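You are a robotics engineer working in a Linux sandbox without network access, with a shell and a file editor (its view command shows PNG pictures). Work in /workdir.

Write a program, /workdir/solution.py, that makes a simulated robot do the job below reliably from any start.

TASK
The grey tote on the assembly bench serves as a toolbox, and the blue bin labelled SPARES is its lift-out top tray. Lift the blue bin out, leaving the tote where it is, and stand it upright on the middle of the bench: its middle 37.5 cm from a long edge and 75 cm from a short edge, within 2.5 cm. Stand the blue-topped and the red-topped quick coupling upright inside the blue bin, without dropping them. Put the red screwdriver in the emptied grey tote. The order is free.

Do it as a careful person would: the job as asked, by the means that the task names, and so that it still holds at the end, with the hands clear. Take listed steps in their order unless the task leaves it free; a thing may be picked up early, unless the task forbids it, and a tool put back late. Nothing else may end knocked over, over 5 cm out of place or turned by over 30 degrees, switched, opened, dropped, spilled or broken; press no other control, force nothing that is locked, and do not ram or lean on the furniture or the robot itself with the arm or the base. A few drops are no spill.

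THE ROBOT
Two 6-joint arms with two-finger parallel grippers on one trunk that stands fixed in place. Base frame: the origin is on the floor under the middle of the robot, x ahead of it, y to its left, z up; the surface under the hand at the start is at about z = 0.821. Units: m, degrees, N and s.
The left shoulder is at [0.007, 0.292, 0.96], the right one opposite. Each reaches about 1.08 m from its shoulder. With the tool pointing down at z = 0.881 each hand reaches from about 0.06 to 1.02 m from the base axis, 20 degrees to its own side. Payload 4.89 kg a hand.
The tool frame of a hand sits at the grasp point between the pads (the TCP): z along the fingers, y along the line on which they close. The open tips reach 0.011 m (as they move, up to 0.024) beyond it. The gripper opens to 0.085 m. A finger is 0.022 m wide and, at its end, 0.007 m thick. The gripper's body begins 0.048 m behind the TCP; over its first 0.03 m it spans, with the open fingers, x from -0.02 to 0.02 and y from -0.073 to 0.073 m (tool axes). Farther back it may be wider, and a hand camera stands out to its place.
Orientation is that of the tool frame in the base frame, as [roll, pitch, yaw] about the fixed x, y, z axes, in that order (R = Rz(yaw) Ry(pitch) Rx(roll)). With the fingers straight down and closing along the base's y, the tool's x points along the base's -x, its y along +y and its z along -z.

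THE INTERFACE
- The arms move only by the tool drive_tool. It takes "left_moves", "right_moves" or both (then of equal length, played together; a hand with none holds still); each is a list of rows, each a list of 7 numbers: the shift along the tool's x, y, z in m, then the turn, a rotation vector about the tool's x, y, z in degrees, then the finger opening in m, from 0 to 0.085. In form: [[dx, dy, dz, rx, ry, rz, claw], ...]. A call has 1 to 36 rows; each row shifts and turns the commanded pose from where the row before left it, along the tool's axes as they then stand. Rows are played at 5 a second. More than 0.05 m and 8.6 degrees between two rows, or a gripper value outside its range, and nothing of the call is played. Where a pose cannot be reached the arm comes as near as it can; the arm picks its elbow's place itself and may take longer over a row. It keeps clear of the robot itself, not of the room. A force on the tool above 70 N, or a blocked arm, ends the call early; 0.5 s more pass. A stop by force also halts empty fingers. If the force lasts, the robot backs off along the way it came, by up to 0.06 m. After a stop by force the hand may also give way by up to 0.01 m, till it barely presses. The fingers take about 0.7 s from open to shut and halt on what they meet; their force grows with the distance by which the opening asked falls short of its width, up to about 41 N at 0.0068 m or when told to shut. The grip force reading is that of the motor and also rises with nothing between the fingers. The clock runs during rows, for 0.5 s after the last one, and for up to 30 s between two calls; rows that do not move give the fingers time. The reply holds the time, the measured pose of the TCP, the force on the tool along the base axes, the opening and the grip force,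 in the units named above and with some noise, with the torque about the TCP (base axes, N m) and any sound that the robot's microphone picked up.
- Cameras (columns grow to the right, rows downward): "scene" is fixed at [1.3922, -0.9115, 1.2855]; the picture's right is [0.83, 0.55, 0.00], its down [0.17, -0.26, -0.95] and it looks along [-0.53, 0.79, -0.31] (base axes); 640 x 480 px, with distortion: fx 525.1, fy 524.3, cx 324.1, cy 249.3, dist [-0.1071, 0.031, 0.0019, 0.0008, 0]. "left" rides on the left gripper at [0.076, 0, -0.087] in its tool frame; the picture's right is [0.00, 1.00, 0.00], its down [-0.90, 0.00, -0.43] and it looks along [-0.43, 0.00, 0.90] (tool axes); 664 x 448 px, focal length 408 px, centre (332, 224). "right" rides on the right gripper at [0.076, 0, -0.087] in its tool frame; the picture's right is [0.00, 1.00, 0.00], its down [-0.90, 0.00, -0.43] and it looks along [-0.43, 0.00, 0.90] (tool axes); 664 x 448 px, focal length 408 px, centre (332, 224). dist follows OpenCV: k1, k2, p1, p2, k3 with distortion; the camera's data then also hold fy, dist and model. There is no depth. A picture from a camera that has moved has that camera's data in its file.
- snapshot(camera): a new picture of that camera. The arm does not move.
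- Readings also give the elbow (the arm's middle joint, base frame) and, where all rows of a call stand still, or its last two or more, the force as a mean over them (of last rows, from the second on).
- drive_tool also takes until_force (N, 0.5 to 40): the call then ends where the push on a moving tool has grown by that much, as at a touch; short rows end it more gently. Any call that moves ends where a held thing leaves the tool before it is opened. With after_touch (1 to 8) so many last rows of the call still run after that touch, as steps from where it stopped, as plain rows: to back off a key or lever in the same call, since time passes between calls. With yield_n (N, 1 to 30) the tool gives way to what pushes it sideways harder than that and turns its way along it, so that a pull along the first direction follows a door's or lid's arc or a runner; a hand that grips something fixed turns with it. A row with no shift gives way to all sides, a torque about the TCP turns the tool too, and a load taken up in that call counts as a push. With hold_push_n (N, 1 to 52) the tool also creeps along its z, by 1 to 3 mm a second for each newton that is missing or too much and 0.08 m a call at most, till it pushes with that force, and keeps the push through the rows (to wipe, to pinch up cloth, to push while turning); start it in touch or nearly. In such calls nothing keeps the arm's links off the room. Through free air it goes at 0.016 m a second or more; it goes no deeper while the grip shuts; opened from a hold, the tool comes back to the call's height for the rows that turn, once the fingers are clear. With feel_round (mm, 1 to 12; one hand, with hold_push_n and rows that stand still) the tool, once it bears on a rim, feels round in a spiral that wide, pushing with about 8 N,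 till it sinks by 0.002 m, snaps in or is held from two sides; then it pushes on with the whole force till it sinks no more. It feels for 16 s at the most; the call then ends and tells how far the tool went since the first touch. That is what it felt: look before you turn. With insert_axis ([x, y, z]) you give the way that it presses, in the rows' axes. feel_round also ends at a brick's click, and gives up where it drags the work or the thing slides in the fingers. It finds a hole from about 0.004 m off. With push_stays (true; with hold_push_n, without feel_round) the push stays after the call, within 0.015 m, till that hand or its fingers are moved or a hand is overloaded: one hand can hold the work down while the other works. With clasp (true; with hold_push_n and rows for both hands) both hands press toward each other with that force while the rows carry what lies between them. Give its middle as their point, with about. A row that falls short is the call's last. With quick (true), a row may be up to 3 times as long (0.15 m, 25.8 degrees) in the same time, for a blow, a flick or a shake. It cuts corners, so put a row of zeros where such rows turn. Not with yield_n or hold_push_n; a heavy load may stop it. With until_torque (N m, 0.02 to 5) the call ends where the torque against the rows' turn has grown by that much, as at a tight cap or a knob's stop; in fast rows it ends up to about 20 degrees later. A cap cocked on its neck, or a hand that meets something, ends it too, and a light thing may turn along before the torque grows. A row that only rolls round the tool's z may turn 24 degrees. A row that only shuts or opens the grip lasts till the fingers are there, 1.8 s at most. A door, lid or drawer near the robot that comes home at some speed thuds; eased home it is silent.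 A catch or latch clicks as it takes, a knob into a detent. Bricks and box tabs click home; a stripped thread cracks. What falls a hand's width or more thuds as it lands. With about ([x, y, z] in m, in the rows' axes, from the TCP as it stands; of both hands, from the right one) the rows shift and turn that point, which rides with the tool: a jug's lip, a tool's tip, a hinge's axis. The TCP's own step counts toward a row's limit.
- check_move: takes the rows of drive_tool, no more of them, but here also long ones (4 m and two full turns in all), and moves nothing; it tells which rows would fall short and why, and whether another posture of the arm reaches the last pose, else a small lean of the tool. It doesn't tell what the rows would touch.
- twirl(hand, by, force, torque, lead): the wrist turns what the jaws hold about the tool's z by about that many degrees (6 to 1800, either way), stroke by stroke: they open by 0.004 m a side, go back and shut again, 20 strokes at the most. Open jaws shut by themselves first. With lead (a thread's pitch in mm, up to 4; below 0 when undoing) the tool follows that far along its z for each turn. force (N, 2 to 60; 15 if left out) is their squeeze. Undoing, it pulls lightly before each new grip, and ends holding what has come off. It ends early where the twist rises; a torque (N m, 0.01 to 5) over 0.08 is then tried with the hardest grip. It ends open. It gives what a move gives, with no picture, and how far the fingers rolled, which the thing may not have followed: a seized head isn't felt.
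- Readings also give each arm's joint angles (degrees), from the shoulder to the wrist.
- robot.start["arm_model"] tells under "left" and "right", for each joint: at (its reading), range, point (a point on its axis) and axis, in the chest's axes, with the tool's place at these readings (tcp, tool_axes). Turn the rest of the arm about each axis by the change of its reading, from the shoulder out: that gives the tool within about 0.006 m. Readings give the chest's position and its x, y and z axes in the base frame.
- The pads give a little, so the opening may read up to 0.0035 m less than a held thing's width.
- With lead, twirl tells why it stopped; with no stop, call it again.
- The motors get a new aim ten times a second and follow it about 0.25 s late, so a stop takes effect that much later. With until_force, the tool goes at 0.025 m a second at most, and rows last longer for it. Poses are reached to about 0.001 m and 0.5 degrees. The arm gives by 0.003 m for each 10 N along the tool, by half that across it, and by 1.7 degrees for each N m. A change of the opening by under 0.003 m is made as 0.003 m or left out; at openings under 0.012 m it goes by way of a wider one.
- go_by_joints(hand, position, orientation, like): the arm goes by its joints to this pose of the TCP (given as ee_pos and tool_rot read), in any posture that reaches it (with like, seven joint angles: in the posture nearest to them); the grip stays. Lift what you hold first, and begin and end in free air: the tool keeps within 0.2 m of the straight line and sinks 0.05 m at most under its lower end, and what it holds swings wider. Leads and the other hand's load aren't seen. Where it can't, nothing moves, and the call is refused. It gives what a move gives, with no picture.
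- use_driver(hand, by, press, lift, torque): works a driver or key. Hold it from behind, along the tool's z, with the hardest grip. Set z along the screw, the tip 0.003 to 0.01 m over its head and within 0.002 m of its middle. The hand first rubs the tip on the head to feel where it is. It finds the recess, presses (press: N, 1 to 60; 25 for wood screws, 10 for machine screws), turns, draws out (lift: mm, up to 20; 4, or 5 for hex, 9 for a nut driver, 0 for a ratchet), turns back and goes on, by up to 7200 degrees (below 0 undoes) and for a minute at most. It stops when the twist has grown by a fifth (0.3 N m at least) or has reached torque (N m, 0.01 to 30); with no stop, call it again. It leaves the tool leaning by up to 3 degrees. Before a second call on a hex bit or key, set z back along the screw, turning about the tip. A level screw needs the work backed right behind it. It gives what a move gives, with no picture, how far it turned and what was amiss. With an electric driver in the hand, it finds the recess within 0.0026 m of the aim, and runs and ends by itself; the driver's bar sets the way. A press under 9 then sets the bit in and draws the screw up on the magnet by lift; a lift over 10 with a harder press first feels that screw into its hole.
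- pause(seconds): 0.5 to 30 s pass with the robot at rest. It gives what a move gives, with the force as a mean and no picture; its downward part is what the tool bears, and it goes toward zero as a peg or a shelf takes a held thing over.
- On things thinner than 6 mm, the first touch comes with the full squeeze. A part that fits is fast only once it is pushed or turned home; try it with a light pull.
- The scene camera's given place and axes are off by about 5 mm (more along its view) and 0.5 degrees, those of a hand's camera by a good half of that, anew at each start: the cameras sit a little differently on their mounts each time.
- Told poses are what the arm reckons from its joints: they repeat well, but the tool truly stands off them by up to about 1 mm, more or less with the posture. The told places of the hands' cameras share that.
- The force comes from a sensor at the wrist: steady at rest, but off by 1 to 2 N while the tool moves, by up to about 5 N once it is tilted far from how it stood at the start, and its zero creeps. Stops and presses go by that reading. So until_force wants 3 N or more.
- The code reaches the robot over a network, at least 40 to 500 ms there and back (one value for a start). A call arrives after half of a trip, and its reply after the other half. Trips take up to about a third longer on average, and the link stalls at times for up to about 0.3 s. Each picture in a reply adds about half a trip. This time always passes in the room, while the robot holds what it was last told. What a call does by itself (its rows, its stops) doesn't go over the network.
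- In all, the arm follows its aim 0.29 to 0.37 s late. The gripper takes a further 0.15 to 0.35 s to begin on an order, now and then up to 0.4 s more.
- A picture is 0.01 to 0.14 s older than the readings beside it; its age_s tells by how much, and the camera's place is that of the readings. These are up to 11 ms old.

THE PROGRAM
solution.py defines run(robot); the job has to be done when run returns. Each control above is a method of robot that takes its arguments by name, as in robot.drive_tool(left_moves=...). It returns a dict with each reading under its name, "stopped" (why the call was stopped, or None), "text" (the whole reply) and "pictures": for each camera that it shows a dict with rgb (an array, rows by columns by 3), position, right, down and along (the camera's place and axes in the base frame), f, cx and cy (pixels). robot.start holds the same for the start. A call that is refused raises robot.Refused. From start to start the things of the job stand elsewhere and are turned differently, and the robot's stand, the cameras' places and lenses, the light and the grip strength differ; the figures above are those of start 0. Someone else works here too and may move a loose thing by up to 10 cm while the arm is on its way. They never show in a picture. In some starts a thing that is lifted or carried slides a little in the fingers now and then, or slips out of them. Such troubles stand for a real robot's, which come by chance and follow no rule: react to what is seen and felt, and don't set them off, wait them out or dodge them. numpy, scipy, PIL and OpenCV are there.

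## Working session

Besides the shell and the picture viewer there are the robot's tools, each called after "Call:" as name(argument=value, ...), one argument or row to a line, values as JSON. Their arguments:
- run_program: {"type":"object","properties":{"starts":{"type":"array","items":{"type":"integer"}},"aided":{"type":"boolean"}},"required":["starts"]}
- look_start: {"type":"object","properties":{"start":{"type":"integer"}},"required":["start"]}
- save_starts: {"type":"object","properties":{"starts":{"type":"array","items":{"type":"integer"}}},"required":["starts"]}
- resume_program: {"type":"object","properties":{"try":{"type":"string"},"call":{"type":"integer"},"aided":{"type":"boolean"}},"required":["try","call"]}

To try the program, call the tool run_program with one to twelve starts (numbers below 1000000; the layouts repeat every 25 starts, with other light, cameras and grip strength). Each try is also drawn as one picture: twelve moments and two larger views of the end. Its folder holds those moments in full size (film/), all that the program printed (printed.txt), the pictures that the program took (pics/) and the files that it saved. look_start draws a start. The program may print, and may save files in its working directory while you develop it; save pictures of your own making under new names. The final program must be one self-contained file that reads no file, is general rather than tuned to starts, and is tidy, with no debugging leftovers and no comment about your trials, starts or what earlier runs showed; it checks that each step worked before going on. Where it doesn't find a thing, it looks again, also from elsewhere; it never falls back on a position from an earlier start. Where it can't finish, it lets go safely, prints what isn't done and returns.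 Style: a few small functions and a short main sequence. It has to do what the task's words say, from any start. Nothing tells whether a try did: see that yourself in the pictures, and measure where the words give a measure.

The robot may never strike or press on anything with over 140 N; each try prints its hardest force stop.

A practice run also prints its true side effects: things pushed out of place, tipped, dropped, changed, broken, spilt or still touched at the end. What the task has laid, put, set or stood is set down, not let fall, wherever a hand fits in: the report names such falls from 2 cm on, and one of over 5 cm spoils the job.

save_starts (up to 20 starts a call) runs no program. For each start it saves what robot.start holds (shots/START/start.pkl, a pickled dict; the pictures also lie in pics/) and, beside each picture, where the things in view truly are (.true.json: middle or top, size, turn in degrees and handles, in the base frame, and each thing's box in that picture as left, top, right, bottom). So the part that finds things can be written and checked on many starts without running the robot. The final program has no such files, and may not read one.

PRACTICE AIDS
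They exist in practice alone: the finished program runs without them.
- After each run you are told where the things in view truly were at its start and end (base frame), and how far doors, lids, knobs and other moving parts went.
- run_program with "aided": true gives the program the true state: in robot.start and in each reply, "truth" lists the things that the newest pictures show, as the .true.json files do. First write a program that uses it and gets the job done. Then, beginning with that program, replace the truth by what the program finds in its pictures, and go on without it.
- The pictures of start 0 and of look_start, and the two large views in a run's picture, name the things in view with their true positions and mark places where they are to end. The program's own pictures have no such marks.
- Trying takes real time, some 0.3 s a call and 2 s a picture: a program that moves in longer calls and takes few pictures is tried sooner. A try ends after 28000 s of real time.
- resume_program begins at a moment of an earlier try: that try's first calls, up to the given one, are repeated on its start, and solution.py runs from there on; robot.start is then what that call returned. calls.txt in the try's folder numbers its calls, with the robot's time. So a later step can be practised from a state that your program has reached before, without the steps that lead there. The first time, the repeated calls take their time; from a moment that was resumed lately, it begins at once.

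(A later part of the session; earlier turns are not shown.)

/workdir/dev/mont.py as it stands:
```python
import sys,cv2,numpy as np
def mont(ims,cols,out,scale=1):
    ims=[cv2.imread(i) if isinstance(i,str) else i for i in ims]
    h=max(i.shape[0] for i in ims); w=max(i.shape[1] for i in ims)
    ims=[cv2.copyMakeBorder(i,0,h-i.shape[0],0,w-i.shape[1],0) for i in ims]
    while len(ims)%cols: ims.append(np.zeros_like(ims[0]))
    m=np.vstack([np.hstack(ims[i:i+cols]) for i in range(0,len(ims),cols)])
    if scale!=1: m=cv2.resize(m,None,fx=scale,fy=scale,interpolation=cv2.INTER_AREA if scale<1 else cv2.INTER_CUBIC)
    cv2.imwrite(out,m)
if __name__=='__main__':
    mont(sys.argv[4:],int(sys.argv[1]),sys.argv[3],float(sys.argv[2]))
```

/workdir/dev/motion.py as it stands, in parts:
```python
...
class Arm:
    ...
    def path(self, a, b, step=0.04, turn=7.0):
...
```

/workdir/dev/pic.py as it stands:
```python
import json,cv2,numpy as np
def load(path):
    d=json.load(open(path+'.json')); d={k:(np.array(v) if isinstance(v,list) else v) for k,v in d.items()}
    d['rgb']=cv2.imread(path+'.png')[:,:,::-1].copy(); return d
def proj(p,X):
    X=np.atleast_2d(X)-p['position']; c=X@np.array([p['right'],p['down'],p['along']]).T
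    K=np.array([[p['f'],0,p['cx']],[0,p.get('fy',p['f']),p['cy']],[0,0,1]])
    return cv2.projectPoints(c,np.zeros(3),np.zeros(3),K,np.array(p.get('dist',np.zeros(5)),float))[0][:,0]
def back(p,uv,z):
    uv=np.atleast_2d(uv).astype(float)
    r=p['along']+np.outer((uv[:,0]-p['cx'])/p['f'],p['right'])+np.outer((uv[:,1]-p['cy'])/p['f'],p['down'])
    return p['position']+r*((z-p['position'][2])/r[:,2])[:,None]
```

View /workdir/pics/a.png

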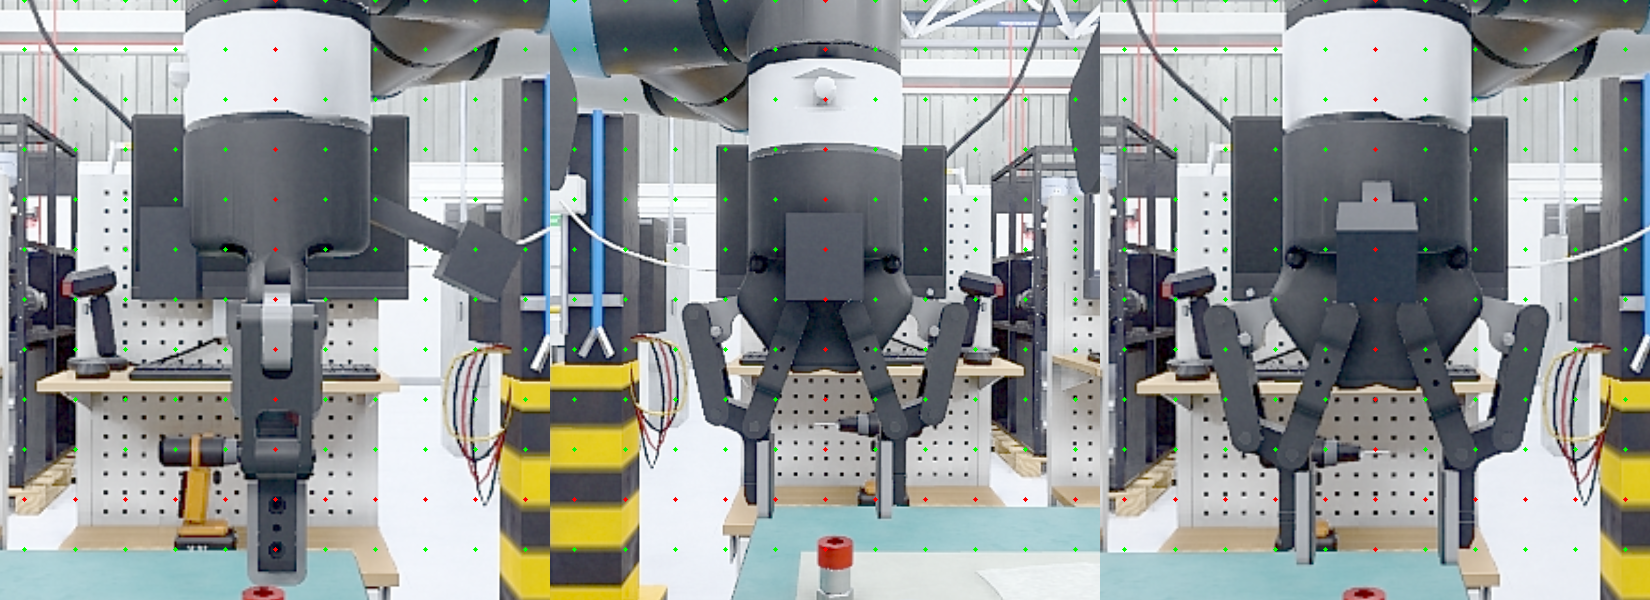

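```bash
cd /workdir; cat > dev/p1_shapes.py <<'EOF'
"""Lift the blue bin out of the grey tote on to the middle of the bench, stand
both quick couplings in the bin and lay the screwdriver in the tote.

Lengths are in metres, angles in degrees, poses are 4 x 4 matrices in the base frame.
"""
from collections import namedtuple

import cv2
import numpy as np
from scipy.optimize import least_squares
from scipy.spatial import ConvexHull, cKDTree
from scipy.spatial.transform import Rotation

BENCH_Z = 0.822
BENCH_HALF = np.array([0.375, 0.75])
BIN_FLOOR = 0.003
OPEN = 0.085
UP = np.array([0.0, 0.0, 1.0])


class Trouble(Exception):
    """A step did not work; the robot has to look again."""


# Geometry

def pose(x=0.0, y=0.0, z=0.0, yaw=0.0, pitch=0.0, roll=0.0):
    """One pose, or a stack with a pose for each combination of the listed values."""
    values = np.meshgrid(x, y, z, roll, pitch, yaw, indexing="ij")
    values = np.reshape(values, (6, -1)).T
    frames = np.tile(np.eye(4), (len(values), 1, 1))
    frames[:, :3, 3] = values[:, :3]
    frames[:, :3, :3] = Rotation.from_euler("xyz", values[:, 3:], degrees=True).as_matrix()
    return frames if len(frames) > 1 else frames[0]


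def tool_pose(x, y, z, heading, lean):
    """Fingers down, the camera on the side of heading, the fingertips swung that way by lean."""
    return pose(x, y, z, heading, -np.asarray(lean), 180)


def moved(frames, points):
    return points @ np.swapaxes(frames[..., :3, :3], -1, -2) + frames[..., None, :3, 3]


def shifted(frames, offset):
    frames = frames.copy()
    frames[..., :3, 3] += offset
    return frames


def between(start, end):
    """The step from one pose to another in the first one's axes: shift and rotation vector."""
    step = np.linalg.inv(start) @ end
    return np.r_[step[:3, 3], Rotation.from_matrix(step[:3, :3]).as_rotvec(degrees=True)]


def yaw_of(vector):
    return np.degrees(np.arctan2(vector[1], vector[0]))


def unit(vectors):
    return vectors / np.linalg.norm(vectors, axis=-1, keepdims=True)


# Shapes

def line(start, end, spacing=0.004):
    return np.linspace(start, end, int(np.linalg.norm(np.subtract(end, start)) / spacing) + 2)


def rings(*profile):
    """Points on a body of revolution about z, from (z, radius) pairs."""
    angle = np.linspace(0, 2 * np.pi, 24, endpoint=False)
    return np.vstack([np.c_[r * np.cos(angle), r * np.sin(angle), np.full(24, z)]
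                      for z, r in profile])


def hopper_rim(half_width, half_length, lip, height):
    """The corners of an open-fronted bin's rim; its low front faces -y."""
    side = np.array([(half_width, -half_length, lip), (half_width, 0.05 - half_length, height),
                     (half_width, half_length - 0.01, height)])
    return np.vstack([side, side[::-1] * (-1, 1, 1)])


def hopper_foot(rim):
    return np.c_[rim[:, 0], np.maximum(rim[:, 1], -rim[:, 1].max()), np.zeros(len(rim))]


def hopper_walls(rim, ledge):
    def around(corners):
        return np.vstack([np.linspace(a, b, 50) for a, b in zip(corners, np.roll(corners, 1, 0))])
    walls = np.linspace(around(hopper_foot(rim)), around(rim), 24).reshape(-1, 3)
    return np.vstack([walls, around(ledge)])


def hand_balls(opening):
    """The gripper, its camera and the wrist as balls (x, y, z, radius) in the tool frame."""
    pad = opening / 2
    tip = np.sqrt(0.0666 ** 2 - (pad + 0.0123) ** 2) - 0.0265
    joint, knuckle = (pad + 0.0255, tip - 0.047), (0.061, -0.073)
    links = [((pad + 0.0035, tip - 0.0035), (pad + 0.0035, tip - 0.035), 0.0075, 0.004),
             ((pad + 0.009, tip - 0.012), (pad + 0.012, tip - 0.045), 0.005, 0.005),
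             (joint, knuckle, 0.008, 0.0065), (joint, (0.013, -0.073), 0.013, 0.0065)]
    balls = [(sx * half, sy * y, z, radius) for start, end, half, radius in links
             for y, z in np.linspace(start, end, 4) for sx in (-1, 1) for sy in (-1, 1)]
    balls += [(x, y, z, 0.008) for x in (-0.047, -0.036) for y in (-0.008, 0.008)
              for z in (-0.087, -0.107)]
    balls += [(0, -0.02, -0.068, 0.02), (0, 0.02, -0.068, 0.02), (0.081, 0, -0.097, 0.021),
              (0, 0, -0.115, 0.043), (0, 0, -0.16, 0.043), (0, 0, -0.24, 0.06)]
    return np.array(balls)


def pinch(x, y, z, heading, lean, depth):
    """A grip that has the given point between the pads, depth beyond the TCP."""
    return tool_pose(x, y, z, heading, lean) @ pose(z=-depth)


def pinch_low(x, heading, lean):
    """A grip on something that lies along x, with the fingertips just clear of the bench."""
    height = 0.003 + 0.011 * (np.cos(np.radians(lean)) + abs(np.sin(np.radians(lean))))
    return pinch(x, 0, height, heading, lean, 0.011)


# hue: its colour; outline: convex parts of that colour; solid: points on its surface;
# grips: tool poses in its own frame; width: between the pads; opening: of the fingers around it.
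Shape = namedtuple("Shape", "hue outline solid grips width opening")

BIN_RIM = hopper_rim(0.0725, 0.1055, 0.053, 0.115)
BIN_LEDGE = np.array([(0.061, 0.095, 0.115), (0.061, 0.1055, 0.115),
                      (-0.061, 0.1055, 0.115), (-0.061, 0.095, 0.115)])
BIN = Shape((222, 262), [np.vstack([BIN_RIM, hopper_foot(BIN_RIM)]),
                         np.vstack([BIN_LEDGE, BIN_LEDGE - 0.01 * UP])],
            hopper_walls(BIN_RIM * (0.975, 1, 1), BIN_LEDGE),
            np.array([pinch(x, y, 0.097, heading, lean, 0.002) for x in (-0.0705, 0.0705)
                      for y in (0, -0.02) for heading in (-90, 90) for lean in range(0, 55, 10)]),
            0.003, 0.035)

TOTE_RIM = hopper_rim(0.13, 0.1155, 0.042, 0.09)
TOTE = Shape(None, [], hopper_walls(TOTE_RIM * (0.985, 1, 1), BIN_LEDGE * (1.8, 1.1, 0.78)),
             None, None, None)

ALONG_X = pose(z=0.014, pitch=90)
SCREWDRIVER = Shape((-25, 20),
                    [moved(ALONG_X, rings(*part)) for part in (
                        [(-0.1, 0.007), (-0.096, 0.012), (-0.078, 0.015), (-0.04, 0.0145),
                         (-0.02, 0.011)], [(-0.02, 0.011), (-0.005, 0.015), (0, 0.006)],
                        [(0, 0.0035), (0.085, 0.0035)])],
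                    moved(ALONG_X, rings(*line((-0.101, 0.015), (0, 0.015), 0.008),
                                         *line((0, 0.003), (0.101, 0.003), 0.008))),
                    np.array([pinch_low(-0.05, heading, lean) for heading in (0, 180)
                              for lean in range(-20, 50, 10)]), 0.03, 0.06)

COUPLING = Shape(None, [rings((0.04, 0.018), (0.062, 0.018))],
                 rings(*line((0, 0.019), (0.062, 0.018), 0.008)),
                 np.array([pinch(0, 0, 0.055, 0, lean, 0.01) for lean in range(0, 65, 5)]),
                 0.036, 0.07)

SHAPES = {"bin": BIN, "tote": TOTE, "screwdriver": SCREWDRIVER,
          "blue coupling": COUPLING._replace(hue=(200, 226)),
          "red coupling": COUPLING._replace(hue=(-25, 20))}
COUPLINGS = ("blue coupling", "red coupling")


EOF
cat > dev/p2_vision.py <<'EOF'
# Seeing

class View:
    """A hand camera's picture, with the camera's pose and the part that the hand hides."""

    def __init__(self, picture, mount_error, tool, opening):
        self.frame = np.eye(4)
        self.frame[:3] = np.transpose([picture[k] for k in ("right", "down", "along", "position")])
        self.frame = self.frame @ mount_error
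        self.f, self.centre = picture["f"], np.array([picture["cx"], picture["cy"]])
        smooth = cv2.GaussianBlur(picture["rgb"].astype(np.float32) / 255, (0, 0), 1.0)
        self.hue, self.saturation, self.value = cv2.split(cv2.cvtColor(smooth, cv2.COLOR_RGB2HSV))
        self.brightness = np.log(smooth.mean(axis=2) + 0.03)
        self.clear = np.zeros(self.hue.shape, np.uint8)
        self.clear[2:-2, 2:-2] = 1
        balls = hand_balls(opening)[:48]
        for link in np.split(balls, 3):
            for side in (link[link[:, 1] < 0], link[link[:, 1] > 0]):
                corners = side[:, None, :3] + 1.4 * side[:, None, 3:] * np.r_[np.eye(3), -np.eye(3)]
                self.fill(self.clear, moved(tool, corners.reshape(-1, 3)), 0)

    def project(self, points):
        local = moved(np.linalg.inv(self.frame), points)
        return self.centre + self.f * local[..., :2] / np.maximum(local[..., 2:], 0.01)

    def at_height(self, pixels, z):
        rays = np.c_[(pixels - self.centre) / self.f, np.ones(len(pixels))] @ self.frame[:3, :3].T
        return self.frame[:3, 3] + rays * (z - self.frame[2, 3]) / np.minimum(rays[:, 2:], -0.05)

    def fill(self, image, points, value):
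        corners = cv2.convexHull(np.round(self.project(points)).astype(np.int32))
        cv2.fillConvexPoly(image, corners, value)

    def sample(self, image, points):
        column, row = np.moveaxis(np.round(self.project(points)).astype(int), -1, 0)
        return image[row.clip(0, image.shape[0] - 1), column.clip(0, image.shape[1] - 1)]

    def blobs(self, hue, saturation=0.42):
        """The outer contour of each patch of a colour."""
        mask = ((self.hue - hue[0]) % 360 < hue[1] - hue[0]) & (self.saturation > saturation)
        mask = (mask & (self.value > 0.16)).astype(np.uint8)
        mask = cv2.morphologyEx(mask, cv2.MORPH_OPEN, np.ones((2, 2), np.uint8))
        contours = cv2.findContours(mask, cv2.RETR_EXTERNAL, cv2.CHAIN_APPROX_NONE)[0]
        return [contour[:, 0] for contour in contours if cv2.contourArea(contour) > 100]

    def unhidden(self, contour):
        return contour[self.clear[contour[:, 1], contour[:, 0]] > 0]

    def silhouette(self, parts, frame):
        image = np.zeros_like(self.clear)
        for part in parts:
            self.fill(image, moved(frame, part), 1)
        return image


def align(view, start, bright, dark, reach, turn, lift=0.0):
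    """Search, coarse to fine, for the pose with the most contrast between two sets of points."""
    best, steps = start, np.linspace(-1, 1, 13)
    for scale in (1, 0.3, 0.1):
        frames = best @ pose(*[steps * scale * span if span else 0
                               for span in (reach, reach, lift, turn)])
        contrast = (view.sample(view.brightness, moved(frames, bright))
                    - view.sample(view.brightness, moved(frames, dark)))
        scores = np.tanh(2 * contrast).mean(axis=1)
        best = frames[scores.argmax()]
    return best, scores.max()


def mount_error(view, tool, opening):
    """How far the camera sits off its given place, from the pale strip on each fingertip."""
    def beside_edges(gap):
        y = opening / 2
        edges = np.vstack([line((0.011, y + 0.0015 + gap, -0.025), (0.011, y + 0.0015 + gap, 0.008)),
                           line((0.011, y + 0.007 - gap, -0.025), (0.011, y + 0.007 - gap, -0.01)),
                           np.linspace((0.011, y + 0.003, -0.0265 + gap),
                                       (0.011, y + 0.0055, -0.0265 + gap), 4),
                           np.linspace((0.008, y, 0.011 + gap), (-0.008, y, 0.011 + gap), 6)])
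        return np.vstack([edges, edges * (1, -1, 1)])
    seen, score = align(view, tool, beside_edges(0.0007), beside_edges(-0.0007), 0.008, 0, 0.008)
    if score < 0.4:
        return np.eye(4)
    return pose(*(tool - seen)[:3, 3] @ view.frame[:3, :3])


def find_bench(views):
    """The pose of the middle of the bench, from the outer edges of its teal top."""
    points = np.vstack([view.at_height(view.unhidden(max(blobs, key=cv2.contourArea)), BENCH_Z)
                        for view in views if (blobs := view.blobs((135, 205), 0.16))])

    def outside(v):
        local = moved(np.linalg.inv(pose(v[0], v[1], 0, v[2])), points)
        return (np.abs(local[:, :2]) - BENCH_HALF).max(axis=1)

    low, high = np.percentile(points[:, :2], [1, 99], axis=0)
    v = [low[0] + BENCH_HALF[0], (low[1] + high[1]) / 2, 0]
    for scale in (0.02, 0.004):
        v = least_squares(outside, v, loss="arctan", f_scale=scale, x_scale=[1, 1, 100]).x
    bench = pose(v[0], v[1], BENCH_Z, v[2])
    on_edge = np.abs(np.abs(moved(np.linalg.inv(bench), points)[:, :2]) - BENCH_HALF) < 0.008
    return bench if on_edge.sum(axis=0).min() > 150 else None


def fit_outline(view, parts, edge, start):
    """Slide and turn a pose on the level till the shape's outline lies on the edge pixels."""
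    def placed(v):
        return shifted(pose(yaw=v[2]) @ shifted(start, -start[:3, 3]), start[:3, 3] + (*v[:2], 0))

    def misfit(v):
        sides = [ConvexHull(view.project(moved(placed(v), part))).equations for part in parts]
        gaps = np.min([(edge @ s[:, :2].T + s[:, 2]).max(axis=1) for s in sides], axis=0)
        return np.r_[gaps, v * (30, 30, 0.01)]

    v = np.zeros(3)
    for loss, pixels in (("soft_l1", 3), ("cauchy", 1.5)):
        v = least_squares(misfit, v, loss=loss, f_scale=pixels, x_scale=[1, 1, 500], max_nfev=15).x
    return placed(v), np.mean(np.minimum(np.abs(misfit(v)), 5))


EOF
cat > dev/tv.py <<'EOF'
import sys,glob,json,time; sys.path.insert(0,'dev')
exec(open('dev/p1_shapes.py').read()+open('dev/p2_vision.py').read())
from pic import load
from mont import mont
CAM=np.eye(4); CAM[:3]=np.transpose([[0,1,0],[-.9025,0,-.4306],[-.4306,0,.9025],[.076,0,-.087]])
import pickle
def cam_in_tool(s,arm):
    d=pickle.load(open(f'shots/{s}/start.pkl','rb')); p=d['pictures'][arm]
    F=np.eye(4); F[:3]=np.transpose([p[k] for k in("right","down","along","position")])
    r=d[arm+'_tool_rot']; return np.linalg.inv(pose(*d[arm+'_ee_pos'],r[2],r[1],r[0]))@F
def toolof(p,C=CAM):
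    F=np.eye(4); F[:3]=np.transpose([p[k] for k in("right","down","along","position")]); return F@np.linalg.inv(C)
def truth(s):
    T=json.load(open(f'shots/{s}/pics/000_scene.true.json'))['things']
    return dict(bin=T[0],bench=[t for t in T if 'bench' in t['name']][0],c=[t for t in T if 'coupling' in t['name']],sd=[t for t in T if 'screw' in t['name']][0])
if __name__=='__main__':
  np.set_printoptions(precision=1,suppress=True,linewidth=160)
  print(np.mean([cam_in_tool(s,a) for s in range(15) for a in('left','right')],axis=0)[:3,3]*1000)
  E=[]
  for s in (1,3,4,5,8,11,12,14):
    fs=sorted(f[:-4] for f in glob.glob(f'runs/004_start{s}/pics/*.png') if '000_' not in f); T=truth(s)
    ps=[load(f) for f in fs]; arms=['left','right','right','left']; err=[]
    for p,a in zip(ps,arms):
        t=toolof(p,cam_in_tool(s,a)); err.append(mount_error(View(p,np.eye(4),t,.0851),t,.0851))
    E+=[e[:3,3] for e in err]
    V=[View(p,err[0 if a=='left' else 1],toolof(p,cam_in_tool(s,a)),.0851) for p,a in zip(ps,arms)]
    b=find_bench(V[:2])
    out=f"{s:2d} L{err[0][:3,3]*1000}{err[3][:3,3]*1000} R{err[1][:3,3]*1000}{err[2][:3,3]*1000} bench {(b[:2,3]-T['bench']['top'][:2])*1000} {yaw_of(b[:,0]):.2f}"
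    v=V[2]; e=v.unhidden(max(v.blobs(BIN.hue),key=len)); f,r=fit_outline(v,BIN.outline,e,pose(*T['bin']['centre'][:2],.825)@pose(.01,.01,0,5))
    out+=f" bin {(f[:2,3]-T['bin']['centre'][:2])*1000} {yaw_of(f[:,0]):.1f} r{r:.1f}"
    v=V[3]; e=v.unhidden(max(v.blobs((200,226)),key=len)); f,r=fit_outline(v,COUPLING.outline,e,pose(*T['c'][0]['centre'][:2],.822))
    out+=f" cpl {(f[:2,3]-T['c'][0]['centre'][:2])*1000} r{r:.1f}"
    print(out)
  print(np.mean(E,0)*1000)
EOF
python3 dev/tv.py
```

```text
[ 76.2  -0.2 -86.4]
 1 L[ 0.9 -1.8  0.3][ 1.1 -1.4  0.5] R[ 1.7 -3.5 -0.4][ 1.9 -3.6 -0.1] bench [ 2.7 -1. ] -0.15 bin [-1.8 -2.9] -0.6 r1.8 cpl [-0.4 -1.8] r0.4
 3 L[-4.1  0.8  0.2][-4.1  0.8  0.2] R[ 1.5 -3.4  1.9][ 1.5 -3.4  1.9] bench [4.8 1. ] 0.11 bin [-0.4 -1.4] -0.5 r1.7 cpl [2.  1.4] r0.7
 4 L[ 1.6 -0.2 -0.5][ 1.6 -0.2 -0.4] R[ 1.2 -1.1  5.1][ 1.5 -0.9  5.2] bench [0.3 8.6] 0.01 bin [-0.7 -1.2] -0.5 r1.2 cpl [ 1.9 -1.4] r0.3
 5 L[4.  3.2 1.7][4.  3.3 1.7] R[-1.2 -0.8 -0.8][-1.2 -0.8 -0.8] bench [  2.6 -11.2] 0.19 bin [ 0.8 -2.6] -0.2 r1.4 cpl [ 1.8 -0.1] r0.8
 8 L[ 3.3 -0.3  0.9][ 3.2 -0.2  0.7] R[-1.9  2.8 -2.2][-1.6  2.8 -2.2] bench [ 3.8 -0.3] 0.06 bin [-1.  -0.1] -0.3 r2.5 cpl [-2.8  2.5] r0.5
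11 L[0. 1. 3.][0.1 1.  3. ] R[-0.  -0.4 -0.5][ 0.1 -0.4 -0.5] bench [-0.4 -7.7] 0.35 bin [-1.5 -0.8] -0.1 r1.3 cpl [-2.  -1.6] r0.4
12 L[ 0.8 -0.7 -3.4][ 0.8 -0.7 -3.4] R[3.3 0.6 4.3][3.3 0.6 4.3] bench [ 4.6 10.8] -0.08 bin [ 0.2 -1.9] -0.5 r1.6 cpl [1.1 1.3] r0.4
14 L[ 1.2  0.1 -3.9][ 1.2  0.1 -3.9] R[-0.9 -1.5  2.8][-0.8 -1.6  2.1] bench [ 3.2 -6.5] -0.15 bin [-1.  -2.5] -0.3 r1.7 cpl [ 1.8 -0.6] r0.3
[ 0.7 -0.3  0.5]
```

```bash
cd /workdir; cat > dev/t7.py <<'EOF'
import sys; sys.path.insert(0,'dev')
from tv import *
np.set_printoptions(precision=1,suppress=True,linewidth=160)
for s in (1,3,4,5,8,11,12,14):
    fs=sorted(f[:-4] for f in glob.glob(f'runs/004_start{s}/pics/*.png') if '000_' not in f); T=truth(s)
    out=f'{s:2d}'
    for f,a in zip(fs,('left','right')):
        p=load(f); t=toolof(p,cam_in_tool(s,a)); v=View(p,mount_error(View(p,np.eye(4),t,.0851),t,.0851),t,.0851)
        P=v.at_height(v.unhidden(max(v.blobs((135,205),.16),key=cv2.contourArea)),.822)-T['bench']['top']
        n=P[np.abs(P[:,0]+.375)<.025]; e=P[np.abs(np.abs(P[:,1])-.75)<.025]
        out+=f" {a} near {np.median(n[:,0]+.375)*1000:5.1f} ({len(n)}) slope {np.degrees(np.polyfit(n[:,1],n[:,0],1)[0]):5.2f} end(out+) {np.median(np.abs(e[:,1])-.75)*1000:5.1f} ({len(e)}) slope {np.degrees(np.polyfit(e[:,0],e[:,1],1)[0]):5.2f}"
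    print(out)
EOF
python3 dev/t7.py
```

```text
 1 left near   4.4 (589) slope  0.27 end(out+)  -0.8 (248) slope  0.13 right near   1.6 (631) slope -0.06 end(out+)  -9.3 (234) slope -0.26
 3 left near   3.4 (605) slope -0.17 end(out+)   0.4 (310) slope  0.19 right near   5.3 (639) slope  0.14 end(out+) -11.0 (263) slope -0.33
 4 left near   0.0 (640) slope  0.31 end(out+) -11.9 (266) slope -0.41 right near   1.4 (605) slope -0.04 end(out+)  -8.8 (287) slope -0.39
 5 left near   0.7 (669) slope  0.43 end(out+) -11.6 (281) slope -0.45 right near   4.9 (556) slope -0.31 end(out+)  -8.7 (285) slope -0.07
 8 left near   3.3 (669) slope  0.22 end(out+)  -2.1 (303) slope  0.33 right near   4.9 (561) slope -0.03 end(out+)  -4.0 (293) slope -0.48
11 left near  -3.1 (628) slope  0.16 end(out+)  -9.0 (232) slope -0.43 right near   2.0 (585) slope -0.42 end(out+)  -9.6 (233) slope -0.22
12 left near   5.2 (687) slope  0.09 end(out+)  -3.7 (274) slope -0.39 right near   4.9 (602) slope  0.01 end(out+) -11.4 (293) slope -0.39
14 left near   5.0 (591) slope  0.24 end(out+)  -6.0 (274) slope -0.28 right near   2.2 (637) slope -0.22 end(out+)  -9.1 (271) slope  0.07
```

```bash
cd /workdir; python3 - <<'EOF'
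s=open('dev/p2_vision.py').read()
a=s.index('def find_bench'); 
s=s[:a]+'''def find_bench(views):
    """The pose of the middle of the bench, from the outer edges of its teal top."""
    points = np.vstack([view.at_height(view.unhidden(max(blobs, key=cv2.contourArea)), BENCH_Z)
                        for view in views if (blobs := view.blobs((135, 205), 0.16))])

    def beyond_edges(v):
        x, y, _ = moved(np.linalg.inv(pose(v[0], v[1], 0, v[2])), points).T
        return np.array([-x - TEAL_HALF_WIDTH, y - v[3], -y - v[3], x - TEAL_HALF_WIDTH])

    low, high = np.percentile(points[:, :2], [1, 99], axis=0)
    v = [low[0] + TEAL_HALF_WIDTH, (low[1] + high[1]) / 2, 0, BENCH_HALF[1]]
    for scale in (0.02, 0.005):
        v = least_squares(lambda v: beyond_edges(v).max(axis=0), v, loss="arctan", f_scale=scale,
                          x_scale=[1, 1, 100, 1]).x
    on_edges = (np.abs(beyond_edges(v)[:3]) < 0.008).sum(axis=1)
    if on_edges.min() > 80 and abs(v[3] - BENCH_HALF[1]) < 0.02:
        return pose(v[0], v[1], BENCH_Z, v[2])
    return None


def fit_outline(view, parts, edge, start, plane):
    """Slide and turn a pose in the xy plane of another till its outline lies on the edge pixels."""
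    in_plane = np.linalg.inv(plane) @ start

    def placed(v):
        return plane @ pose(v[0], v[1], 0, v[2]) @ in_plane

    def misfit(v):
        frame = placed(v)
        sides = [ConvexHull(view.project(moved(frame, part))).equations for part in parts]
        gaps = np.min([(edge @ s[:, :2].T + s[:, 2]).max(axis=1) for s in sides], axis=0)
        return np.r_[gaps, v * (50, 50, 0.03)]

    v = np.zeros(3)
    for loss, pixels in (("soft_l1", 3), ("cauchy", 1.5)):
        v = least_squares(misfit, v, loss=loss, f_scale=pixels, x_scale=[1, 1, 500], max_nfev=12).x
    return placed(v)


def overlap(view, parts, frame, patch):
    """The share that a shape and a patch of colour have in common, where nothing hides them."""
    drawn = view.silhouette(parts, frame)
    return cv2.countNonZero(drawn & patch & view.clear) / max(
        1, cv2.countNonZero((drawn | patch) & view.clear))


def first_guesses(view, shape, contour, patch):
    """For each way that the shape can rest, the poses that cover a patch of colour best."""
    middle = shape.outline[0].mean(axis=0)
    moments = cv2.moments(contour)
    pixel = np.array([[moments["m10"], moments["m01"]]]) / moments["m00"]
    guesses = []
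    for rest in shape.rests:
        frames = pose(z=BENCH_Z, yaw=range(0, 360, 15)) @ rest
        centres = moved(frames, middle[None])[:, 0]
        frames = shifted(frames, view.at_height(pixel, centres[0, 2]) - centres)
        shares = np.array([overlap(view, shape.outline, frame, patch) for frame in frames])
        peaks = (shares >= np.roll(shares, 1)) & (shares >= np.roll(shares, -1)) & (shares > 0.35)
        guesses += list(frames[peaks][np.argsort(-shares[peaks])][:2 if rest[2, 2] < 0.5 else 4])
    return guesses


def find(view, shape, expected=None, plane=None):
    """The pose of a thing in a picture, or None. A held one can only have moved in a given plane."""
    best, best_share = None, 0.7
    for contour in view.blobs(shape.hue):
        patch = cv2.fillPoly(np.zeros_like(view.clear), [contour], 1)
        edge = view.unhidden(contour)
        starts = []
        if expected is not None and overlap(view, shape.outline, expected, patch) > 0.3:
            starts.append(expected)
        if plane is None and len(edge) > 0.75 * len(contour):
            starts += first_guesses(view, shape, contour, patch)
        for start in starts if len(edge) > 30 else []:
            frame = fit_outline(view, shape.outline, edge[::len(edge) // 200 + 1], start,
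                                pose(*start[:3, 3]) if plane is None else plane)
            share = overlap(view, shape.outline, frame, patch) + 0.01 * (start is expected)
            if share > best_share:
                best, best_share = frame, share
    return best


def find_tote(view, expected):
    """The tote's pose from above: its inner walls are darker than the bench round its rim."""
    def beside_rim(gap):
        rim = TOTE_RIM + gap * np.sign(TOTE_RIM) * (1, 1, 0)
        return np.vstack([line(a, b, 0.008) for a, b in zip(rim, np.roll(rim, 1, 0))])
    frame, score = align(view, expected, beside_rim(0.001), beside_rim(-0.006), 0.03, 9)
    return frame if score > 0.3 else None


'''
open('dev/p2_vision.py','w').write(s)
s=open('dev/p1_shapes.py').read()
s=s.replace('BIN_FLOOR = 0.003\n','TEAL_HALF_WIDTH = 0.372\nFLOOR = 0.003\n')
s=s.replace('''# hue: its colour; outline: convex parts of that colour; solid: points on its surface;
# grips: tool poses in its own frame; width: between the pads; opening: of the fingers around it.
Shape = namedtuple("Shape", "hue outline solid grips width opening")''','''# hue: its colour; outline: convex parts of that colour; solid: points on its surface;
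# grips: tool poses in its own frame; width: between the pads; opening: of the fingers round it;
# rests: the ways in which it can rest on a level.
Shape = namedtuple("Shape", "hue outline solid grips width opening rests", defaults=[[pose()]])''')
open('dev/p1_shapes.py','w').write(s)
EOF
cat > dev/p3_arm.py <<'EOF'
# Moving

class Arm:
    """One arm: its reach, its moves and its camera."""

    def __init__(self, robot, name):
        self.robot, self.name, self.readings = robot, name, robot.start
        model = robot.start["arm_model"][name]
        joints = np.add(model["point"], robot.start["chest position"])
        lengths = np.linalg.norm(np.diff(joints, axis=0), axis=1)
        self.base, self.side = joints[0], np.sign(joints[0, 1])
        self.offset = abs((joints[6] - joints[0]) @ model["axis"][1])
        self.wrist_link = lengths[5]
        self.hand_length = lengths[5] + np.linalg.norm(np.subtract(model["tcp"], model["point"][6]))
        self.parking = tool_pose(0.42, 0.5 * self.side, 1.25, 180, 0)
        self.opening = OPEN
        self.mount_error = None

    def read(self, what):
        return self.readings[f"{self.name}_{what}"]

    @property
    def pose(self):
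        return pose(*self.read("ee_pos"), *self.read("tool_rot")[::-1])

    def wrist(self, frames):
        """The first wrist joint's place, its axis, and the axis of the second one."""
        centre = frames[..., :3, 3] - self.hand_length * frames[..., :3, 2] - self.base
        x, y = centre[..., 0], centre[..., 1]
        bearing = np.arctan2(y, x) + self.side * np.arcsin(self.offset / np.hypot(x, y).clip(0.2))
        across = np.stack([-np.sin(bearing), np.cos(bearing), 0 * bearing], axis=-1)
        outward = unit(np.cross(frames[..., :3, 2], across))
        return centre - self.wrist_link * outward + self.side * self.offset * across, across, outward

    def stretch(self, frames):
        return np.linalg.norm(self.wrist(frames)[0], axis=-1)

    def roll(self, frames):
        along = -(self.wrist(frames)[2][..., None] * frames[..., :3, :2]).sum(axis=-2)
        return np.degrees(np.arctan2(along[..., 1], along[..., 0]))

    def reaches(self, frames):
        return (self.stretch(frames) < MAX_STRETCH) & (np.abs(self.roll(frames)) < MAX_ROLL)

    def above(self, frames, rise):
        """Poses raised by so much, and drawn in where the arm would not reach them."""
        frames = shifted(frames, rise * UP)
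        inward = -unit(self.wrist(frames)[0] * (1, 1, 0))
        excess = np.maximum(0, self.stretch(frames) - MAX_STRETCH + 0.002)
        return shifted(frames, 1.1 * excess[..., None] * inward)

    def balls(self, frames, opening):
        """Centres and radii of balls that fill the hand, the wrist and the forearm."""
        hand = hand_balls(opening)
        joint, across, _ = self.wrist(frames)
        links = [joint * share for share in (1, 0.88, 0.76)]
        links += [joint - self.side * self.offset * share * across for share in (0.5, 1)]
        centres = np.concatenate([moved(frames, hand[:, :3]), self.base + np.stack(links, -2)], -2)
        return centres, np.r_[hand[:, 3], 0.06, 0.045, 0.045, 0.055, 0.055]

    def path(self, start, end, stride):
        """Rows along a straight line that roll the wrist the way that its joint allows."""
        for count in range(1, 400):
            share = np.linspace(0, 1, count + 1)[:, None]
            frames = start + share[..., None] * (end - start)
            z = frames[:, :3, 2] = unit(frames[:, :3, 2])
            roll = self.roll(start) + share * (self.roll(end) - self.roll(start))
            x = Rotation.from_rotvec(-z * roll, degrees=True).apply(-self.wrist(frames)[2])
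            frames[:, :3, 0], frames[:, :3, 1] = x, np.cross(z, x)
            rows = np.array([between(a, b) for a, b in zip(frames, frames[1:])])
            shift, turn = np.linalg.norm(rows.reshape(-1, 2, 3), axis=2).max(axis=0)
            if shift <= stride and turn <= 8:
                break
        return rows

    def play(self, rows, **options):
        """Drive along rows; tells why the robot stopped early, if it did."""
        rows = [[*map(float, row), self.opening] for row in rows]
        for first in range(0, len(rows), 36):
            self.readings = self.robot.drive_tool(**{f"{self.name}_moves": rows[first:first + 36]},
                                                  **options)
            if self.readings["stopped"]:
                return self.readings["stopped"]
        return None

    def go(self, *goals, stride=0.045, **options):
        legs = [self.path(a, b, stride) for a, b in zip((self.pose, *goals), goals)]
        if reason := self.play(np.vstack(legs), **options):
            raise Trouble(f"the {self.name} arm stopped: {reason}")
        if np.linalg.norm((self.pose - goals[-1])[:3, 3]) > 0.008:
            raise Trouble(f"the {self.name} arm fell short")

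    def lower(self, depth):
        """Go gently down till something is touched; tells whether it was."""
        return bool(self.play(self.path(self.pose, shifted(self.pose, -depth * UP), 0.003),
                              until_force=4))

    def set_fingers(self, opening):
        self.opening = opening
        self.play(np.zeros((3, 6)))

    def look(self):
        picture = self.robot.snapshot(camera=self.name)["pictures"][self.name]
        width = self.read("width")
        if self.mount_error is None:
            view = View(picture, np.eye(4), self.pose, width)
            self.mount_error = mount_error(view, self.pose, width)
        return View(picture, self.mount_error, self.pose, width)


EOF
cat > dev/p4_plan.py <<'EOF'
# Choosing grips and places

Plan = namedtuple("Plan", "score arm grip hand target")


def obstacles(poses, ignore):
    points = [moved(frame, SHAPES[name].solid) for name, frame in poses.items() if name not in ignore]
    return cKDTree(np.vstack([np.zeros((1, 3)), *points]))


def gap_to(tree, centres, radii):
    """The least gap between each set of balls and the obstacles, counted up to ENOUGH."""
    gaps = np.full(centres.shape[:-1], ENOUGH)
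    radii = np.broadcast_to(radii, gaps.shape)
    for radius in np.unique(radii[:1]):
        near = (radii == radius) & (centres[..., 2] - radius < tree.maxes[2] + ENOUGH)
        gaps[near] = tree.query(centres[near], distance_upper_bound=radius + ENOUGH)[0] - radius
    return gaps.clip(max=ENOUGH).min(axis=-1)


def rate(arm, hands, opening, tree, load=None):
    """Rate tool poses by the room round the arm and its load on the way down; -inf if unfit."""
    scores = np.where(arm.reaches(hands), ENOUGH, -np.inf)
    for rise in (0, 0.02, 0.05, RISE):
        fit = np.flatnonzero(scores > 0)
        frames = arm.above(hands[fit], rise) if rise else hands[fit]
        centres, radii = arm.balls(frames, opening)
        gaps = gap_to(tree, centres, radii)
        if load is not None:
            gaps = np.minimum(gaps, gap_to(tree, moved(frames, load), 0.002))
        off_bench = (centres[..., 2] - radii).min(axis=-1) > BENCH_Z
        fine = (gaps > TIGHT) & off_bench & arm.reaches(frames)
        scores[fit] = np.where(fine, np.minimum(scores[fit], gaps), -np.inf)
    strain = np.maximum(0, arm.stretch(hands) - 0.76)
    return scores - 0.04 * strain - 0.01 * (1 + hands[:, 2, 2])


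def best_place(arm, shape, grip, targets, tree):
    """The rating of the best of the target poses for a held thing, and that pose."""
    load = moved(np.linalg.inv(grip), shape.solid[::len(shape.solid) // 120 + 1])
    scores = rate(arm, targets @ grip, shape.width + RELEASE, tree, load)
    return scores.max(), targets[scores.argmax()]


EOF
python3 - <<'EOF'
s=open('/workdir/dev/p1_shapes.py').read()
s=s.replace('OPEN = 0.085\n','''OPEN = 0.085
RELEASE = 0.014
MAX_STRETCH = 0.809
MAX_ROLL = 170
RISE = 0.14
TIGHT, ENOUGH = 0.004, 0.018
''')
open('/workdir/dev/p1_shapes.py','w').write(s)
EOF
cat > dev/study.py <<'EOF'
import sys,pickle,time
exec(''.join(open(f'dev/{n}.py').read() for n in('p1_shapes','p2_vision','p3_arm','p4_plan')))
class R: pass
r=R(); r.start=pickle.load(open('shots/0/start.pkl','rb'))
L,Rt=Arm(r,'left'),Arm(r,'right')
print(L.offset,L.wrist_link,L.hand_length,L.stretch(L.pose),L.roll(L.pose))
def desc(T,b,g):
    l=np.linalg.inv(b)@T; return f"({l[0,3]*1000:3.0f},{l[1,3]*1000:3.0f}) hd{yaw_of(T[:,0]):4.0f} ln{np.degrees(np.arccos(-g[2,2])):3.0f}"
for gx,gy in((.925,0),(.975,0),(.975,.1),(1.0,-.03)):
  for yaw in (20,0,-15,-30,-45,-60):
    t0=time.time()
    b=pose(gx,gy,.822,yaw); poses={'bin':b,'tote':pose(.89,gy-.295,.822)}
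    sb=max((best_place(Rt,BIN,g,b[None],obstacles(poses,['bin']))[0],i) for i,g in enumerate(BIN.grips))
    out=f"{gx} {gy} yaw{yaw:4d} bin {sb[0]*1000:5.1f} g{sb[1]:2d}"
    for k,ys in enumerate((np.arange(.005,.07,.01),np.arange(-.065,.07,.01))):
        tg=b@pose(np.arange(-.04,.041,.01),ys,FLOOR,np.arange(-70,50,10)-yaw+2); tree=obstacles(poses,[])
        res=[(*best_place(L,COUPLING,g,tg,tree),g) for g in COUPLING.grips[:10]]
        s,T,g=max(res,key=lambda x:x[0]); out+=f" | {s*1000:5.1f} "+desc(T,b,g); poses[COUPLINGS[k]]=T
    print(out,f'{time.time()-t0:.0f}s',flush=True)
EOF
python3 dev/study.py
```

```text
0.13410840999999996 0.1414107492378142 0.2834107492378142 0.5982693687764432 22.40965753840101
0.925 0 yaw  20 bin  17.3 g18 |  17.3 (-10,  5) hd  12 ln 15 |  14.5 ( 20,-45) hd  -8 ln 20 4s
0.925 0 yaw   0 bin  17.8 g19 |  17.7 (-10,  5) hd   2 ln 15 |  13.9 ( 10,-55) hd -48 ln 20 4s
0.925 0 yaw -15 bin  17.8 g19 |  17.6 (-10,  5) hd  -8 ln 15 |  14.8 ( 10,-55) hd -58 ln 20 4s
0.925 0 yaw -30 bin  17.8 g19 |  17.7 (-20,  5) hd -28 ln 10 |  17.3 ( 30,-35) hd -38 ln 20 4s
0.925 0 yaw -45 bin  17.8 g19 |  17.7 (-10,  5) hd -48 ln 15 |  15.1 ( 20,-45) hd -68 ln 10 4s
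0.925 0 yaw -60 bin  17.4 g44 |  17.5 (-10,  5) hd -58 ln 15 |  13.8 ( 30,-45) hd -68 ln 10 4s
0.975 0 yaw  20 bin  -inf g47 |  15.6 (-10,  5) hd  12 ln 15 |   7.8 ( 30,-45) hd  -8 ln 30 3s
0.975 0 yaw   0 bin  16.7 g20 |  16.1 (-10,  5) hd   2 ln 15 |  11.0 ( 20,-45) hd -38 ln 25 2s
0.975 0 yaw -15 bin  17.4 g20 |  15.7 (-10,  5) hd -28 ln 15 |  11.4 ( 30,-35) hd -38 ln 25 3s
0.975 0 yaw -30 bin  17.4 g20 |  16.3 (-10,  5) hd -28 ln 15 |  13.7 ( 20,-45) hd -58 ln 20 3s
0.975 0 yaw -45 bin  17.4 g20 |  16.1 (-10,  5) hd -38 ln 15 |  12.0 ( 30,-35) hd -58 ln 20 3s
0.975 0 yaw -60 bin  16.7 g44 |  15.3 (-10,  5) hd -48 ln 15 |  10.0 ( 10,-55) hd  -8 ln 20 3s
0.975 0.1 yaw  20 bin  -inf g47 |  17.2 (-10,  5) hd  12 ln 15 |  14.3 ( 30,-35) hd   2 ln 20 4s
0.975 0.1 yaw   0 bin  15.5 g21 |  17.7 (-10,  5) hd   2 ln 15 |  15.0 ( 20,-45) hd -28 ln 20 3s
0.975 0.1 yaw -15 bin  16.5 g21 |  17.0 ( 10,  5) hd -28 ln 15 |  10.7 ( 10,-55) hd -68 ln 20 4s
0.975 0.1 yaw -30 bin  16.7 g21 |  17.7 (-10,  5) hd -28 ln 15 |  15.1 ( 20,-45) hd -58 ln 20 4s
0.975 0.1 yaw -45 bin  16.7 g21 |  17.5 (-10,  5) hd -38 ln 15 |  15.0 ( 20,-45) hd -68 ln 10 4s
0.975 0.1 yaw -60 bin  16.2 g45 |  17.0 ( 10,  5) hd -28 ln 15 |  15.1 (-30,-45) hd -58 ln  5 5s
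1.0 -0.03 yaw  20 bin  -inf g47 |   6.5 ( 20,  5) hd -28 ln 30 |   1.0 ( 20,-45) hd -38 ln 35 2s
1.0 -0.03 yaw   0 bin  16.1 g20 |  11.8 (-10,  5) hd  -8 ln 20 |   4.4 ( 30,-25) hd -38 ln 35 2s
1.0 -0.03 yaw -15 bin  17.0 g20 |  11.9 (-10,  5) hd  -8 ln 20 |   4.6 ( 30,-35) hd -38 ln 30 2s
1.0 -0.03 yaw -30 bin  17.4 g20 |  12.3 (-10,  5) hd -28 ln 20 |   6.1 ( 20,-55) hd   2 ln 30 2s
1.0 -0.03 yaw -45 bin  17.4 g20 |  11.9 (-10,  5) hd -38 ln 20 |   7.4 ( 20,-55) hd  -8 ln 30 2s
1.0 -0.03 yaw -60 bin  16.9 g20 |   7.6 (-10,  5) hd -58 ln 25 |   8.7 ( 20,-65) hd  -8 ln 30 2s
```

```bash
cd /workdir; python3 - <<'EOF'
s=open('dev/p3_arm.py').read()
a=s.index('        joints = np.add'); b=s.index('        self.parking')
s=s[:a]+'''        points, axes = np.array(model["point"]), np.array(model["axis"])
        self.base = points[0] + robot.start["chest position"]
        self.side = np.sign(self.base[1])
        self.offset = abs((points[6] - points[0]) @ axes[1])
        self.wrist_link = abs((points[6] - points[5]) @ axes[5])
        self.hand_length = abs((model["tcp"] - points[5]) @ axes[6])
'''+s[b:]
open('dev/p3_arm.py','w').write(s)
EOF
python3 dev/study.py
```

```text
0.13410840999999996 0.09999563999999997 0.24198756000000002 0.5916340415535446 22.40965753840101
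0.925 0 yaw  20 bin  16.2 g18 |  15.7 (-10,  5) hd  12 ln 15 |   7.7 ( 30,-35) hd  -8 ln 30 3s
0.925 0 yaw   0 bin  17.1 g20 |  16.1 (-10,  5) hd  -8 ln 15 |  10.7 ( 20,-45) hd -38 ln 25 3s
0.925 0 yaw -15 bin  17.4 g20 |  15.7 (-10,  5) hd -28 ln 15 |  11.1 ( 30,-35) hd -38 ln 25 3s
0.925 0 yaw -30 bin  17.4 g20 |  16.4 (-10,  5) hd -28 ln 15 |  11.7 ( 10,-55) hd -68 ln 20 3s
0.925 0 yaw -45 bin  17.4 g20 |  16.2 (-10,  5) hd -38 ln 15 |  11.1 ( 30,-45) hd -68 ln 25 3s
0.925 0 yaw -60 bin  16.7 g44 |  15.8 (-10,  5) hd -58 ln 15 |  10.0 ( 10,-55) hd  -8 ln 15 3s
0.975 0 yaw  20 bin  -inf g47 |   5.7 ( 20,  5) hd -28 ln 30 |  -inf (-40,-65) hd -68 ln  0 2s
0.975 0 yaw   0 bin  15.2 g21 |   7.7 (-10, 15) hd   2 ln 25 |   0.9 ( 30, -5) hd -28 ln 35 1s
0.975 0 yaw -15 bin  16.2 g21 |   5.3 (-10, 15) hd -28 ln 25 |   3.9 (-10,-55) hd -38 ln 25 2s
0.975 0 yaw -30 bin  16.7 g21 |   7.9 (-10,  5) hd -28 ln 25 |   4.3 ( 30,-55) hd   2 ln 40 1s
0.975 0 yaw -45 bin  16.7 g21 |   7.2 (-10,  5) hd -48 ln 25 |   7.0 ( 20,-55) hd   2 ln 30 1s
0.975 0 yaw -60 bin  15.7 g46 |   2.1 ( 30, 15) hd -28 ln 35 |  12.2 (-10,-45) hd -58 ln 20 2s
0.975 0.1 yaw  20 bin  -inf g47 |  15.6 (-10,  5) hd  12 ln 15 |   6.8 ( 40, 15) hd  22 ln 30 3s
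0.975 0.1 yaw   0 bin  12.9 g23 |  15.9 (-10,  5) hd   2 ln 15 |  10.5 ( 20,-45) hd -38 ln 25 2s
0.975 0.1 yaw -15 bin  14.6 g22 |  15.4 (-10,  5) hd -28 ln 15 |  10.8 ( 30,-45) hd -38 ln 25 3s
0.975 0.1 yaw -30 bin  15.0 g22 |  16.0 (-10,  5) hd -28 ln 15 |  11.2 ( 30,-45) hd -48 ln 25 3s
0.975 0.1 yaw -45 bin  14.9 g22 |  15.7 (-10,  5) hd -38 ln 15 |  10.0 ( 30,-35) hd -58 ln 25 3s
0.975 0.1 yaw -60 bin  14.2 g46 |  12.8 ( 20,  5) hd -28 ln 20 |  13.7 (-20,-45) hd -58 ln 10 3s
1.0 -0.03 yaw  20 bin  -inf g47 |  -inf (-40,  5) hd -68 ln  0 |  -inf (-40,-65) hd -68 ln  0 1s
1.0 -0.03 yaw   0 bin  14.2 g22 |  -inf (-40,  5) hd -68 ln  0 |  -inf (-40,-65) hd -68 ln  0 1s
1.0 -0.03 yaw -15 bin  15.7 g21 |  -inf (-40,  5) hd -68 ln  0 |  -inf (-40,-65) hd -68 ln  0 1s
1.0 -0.03 yaw -30 bin  16.2 g21 |  -inf (-40,  5) hd -68 ln  0 |  -inf (-40,-65) hd -68 ln  0 1s
1.0 -0.03 yaw -45 bin  16.3 g21 |  -inf (-40,  5) hd -68 ln  0 |   2.0 (-10,-55) hd -48 ln 30 1s
1.0 -0.03 yaw -60 bin  15.8 g21 |  -inf (-40,  5) hd -68 ln  0 |   8.0 ( 30,-55) hd -38 ln 35 1s
```

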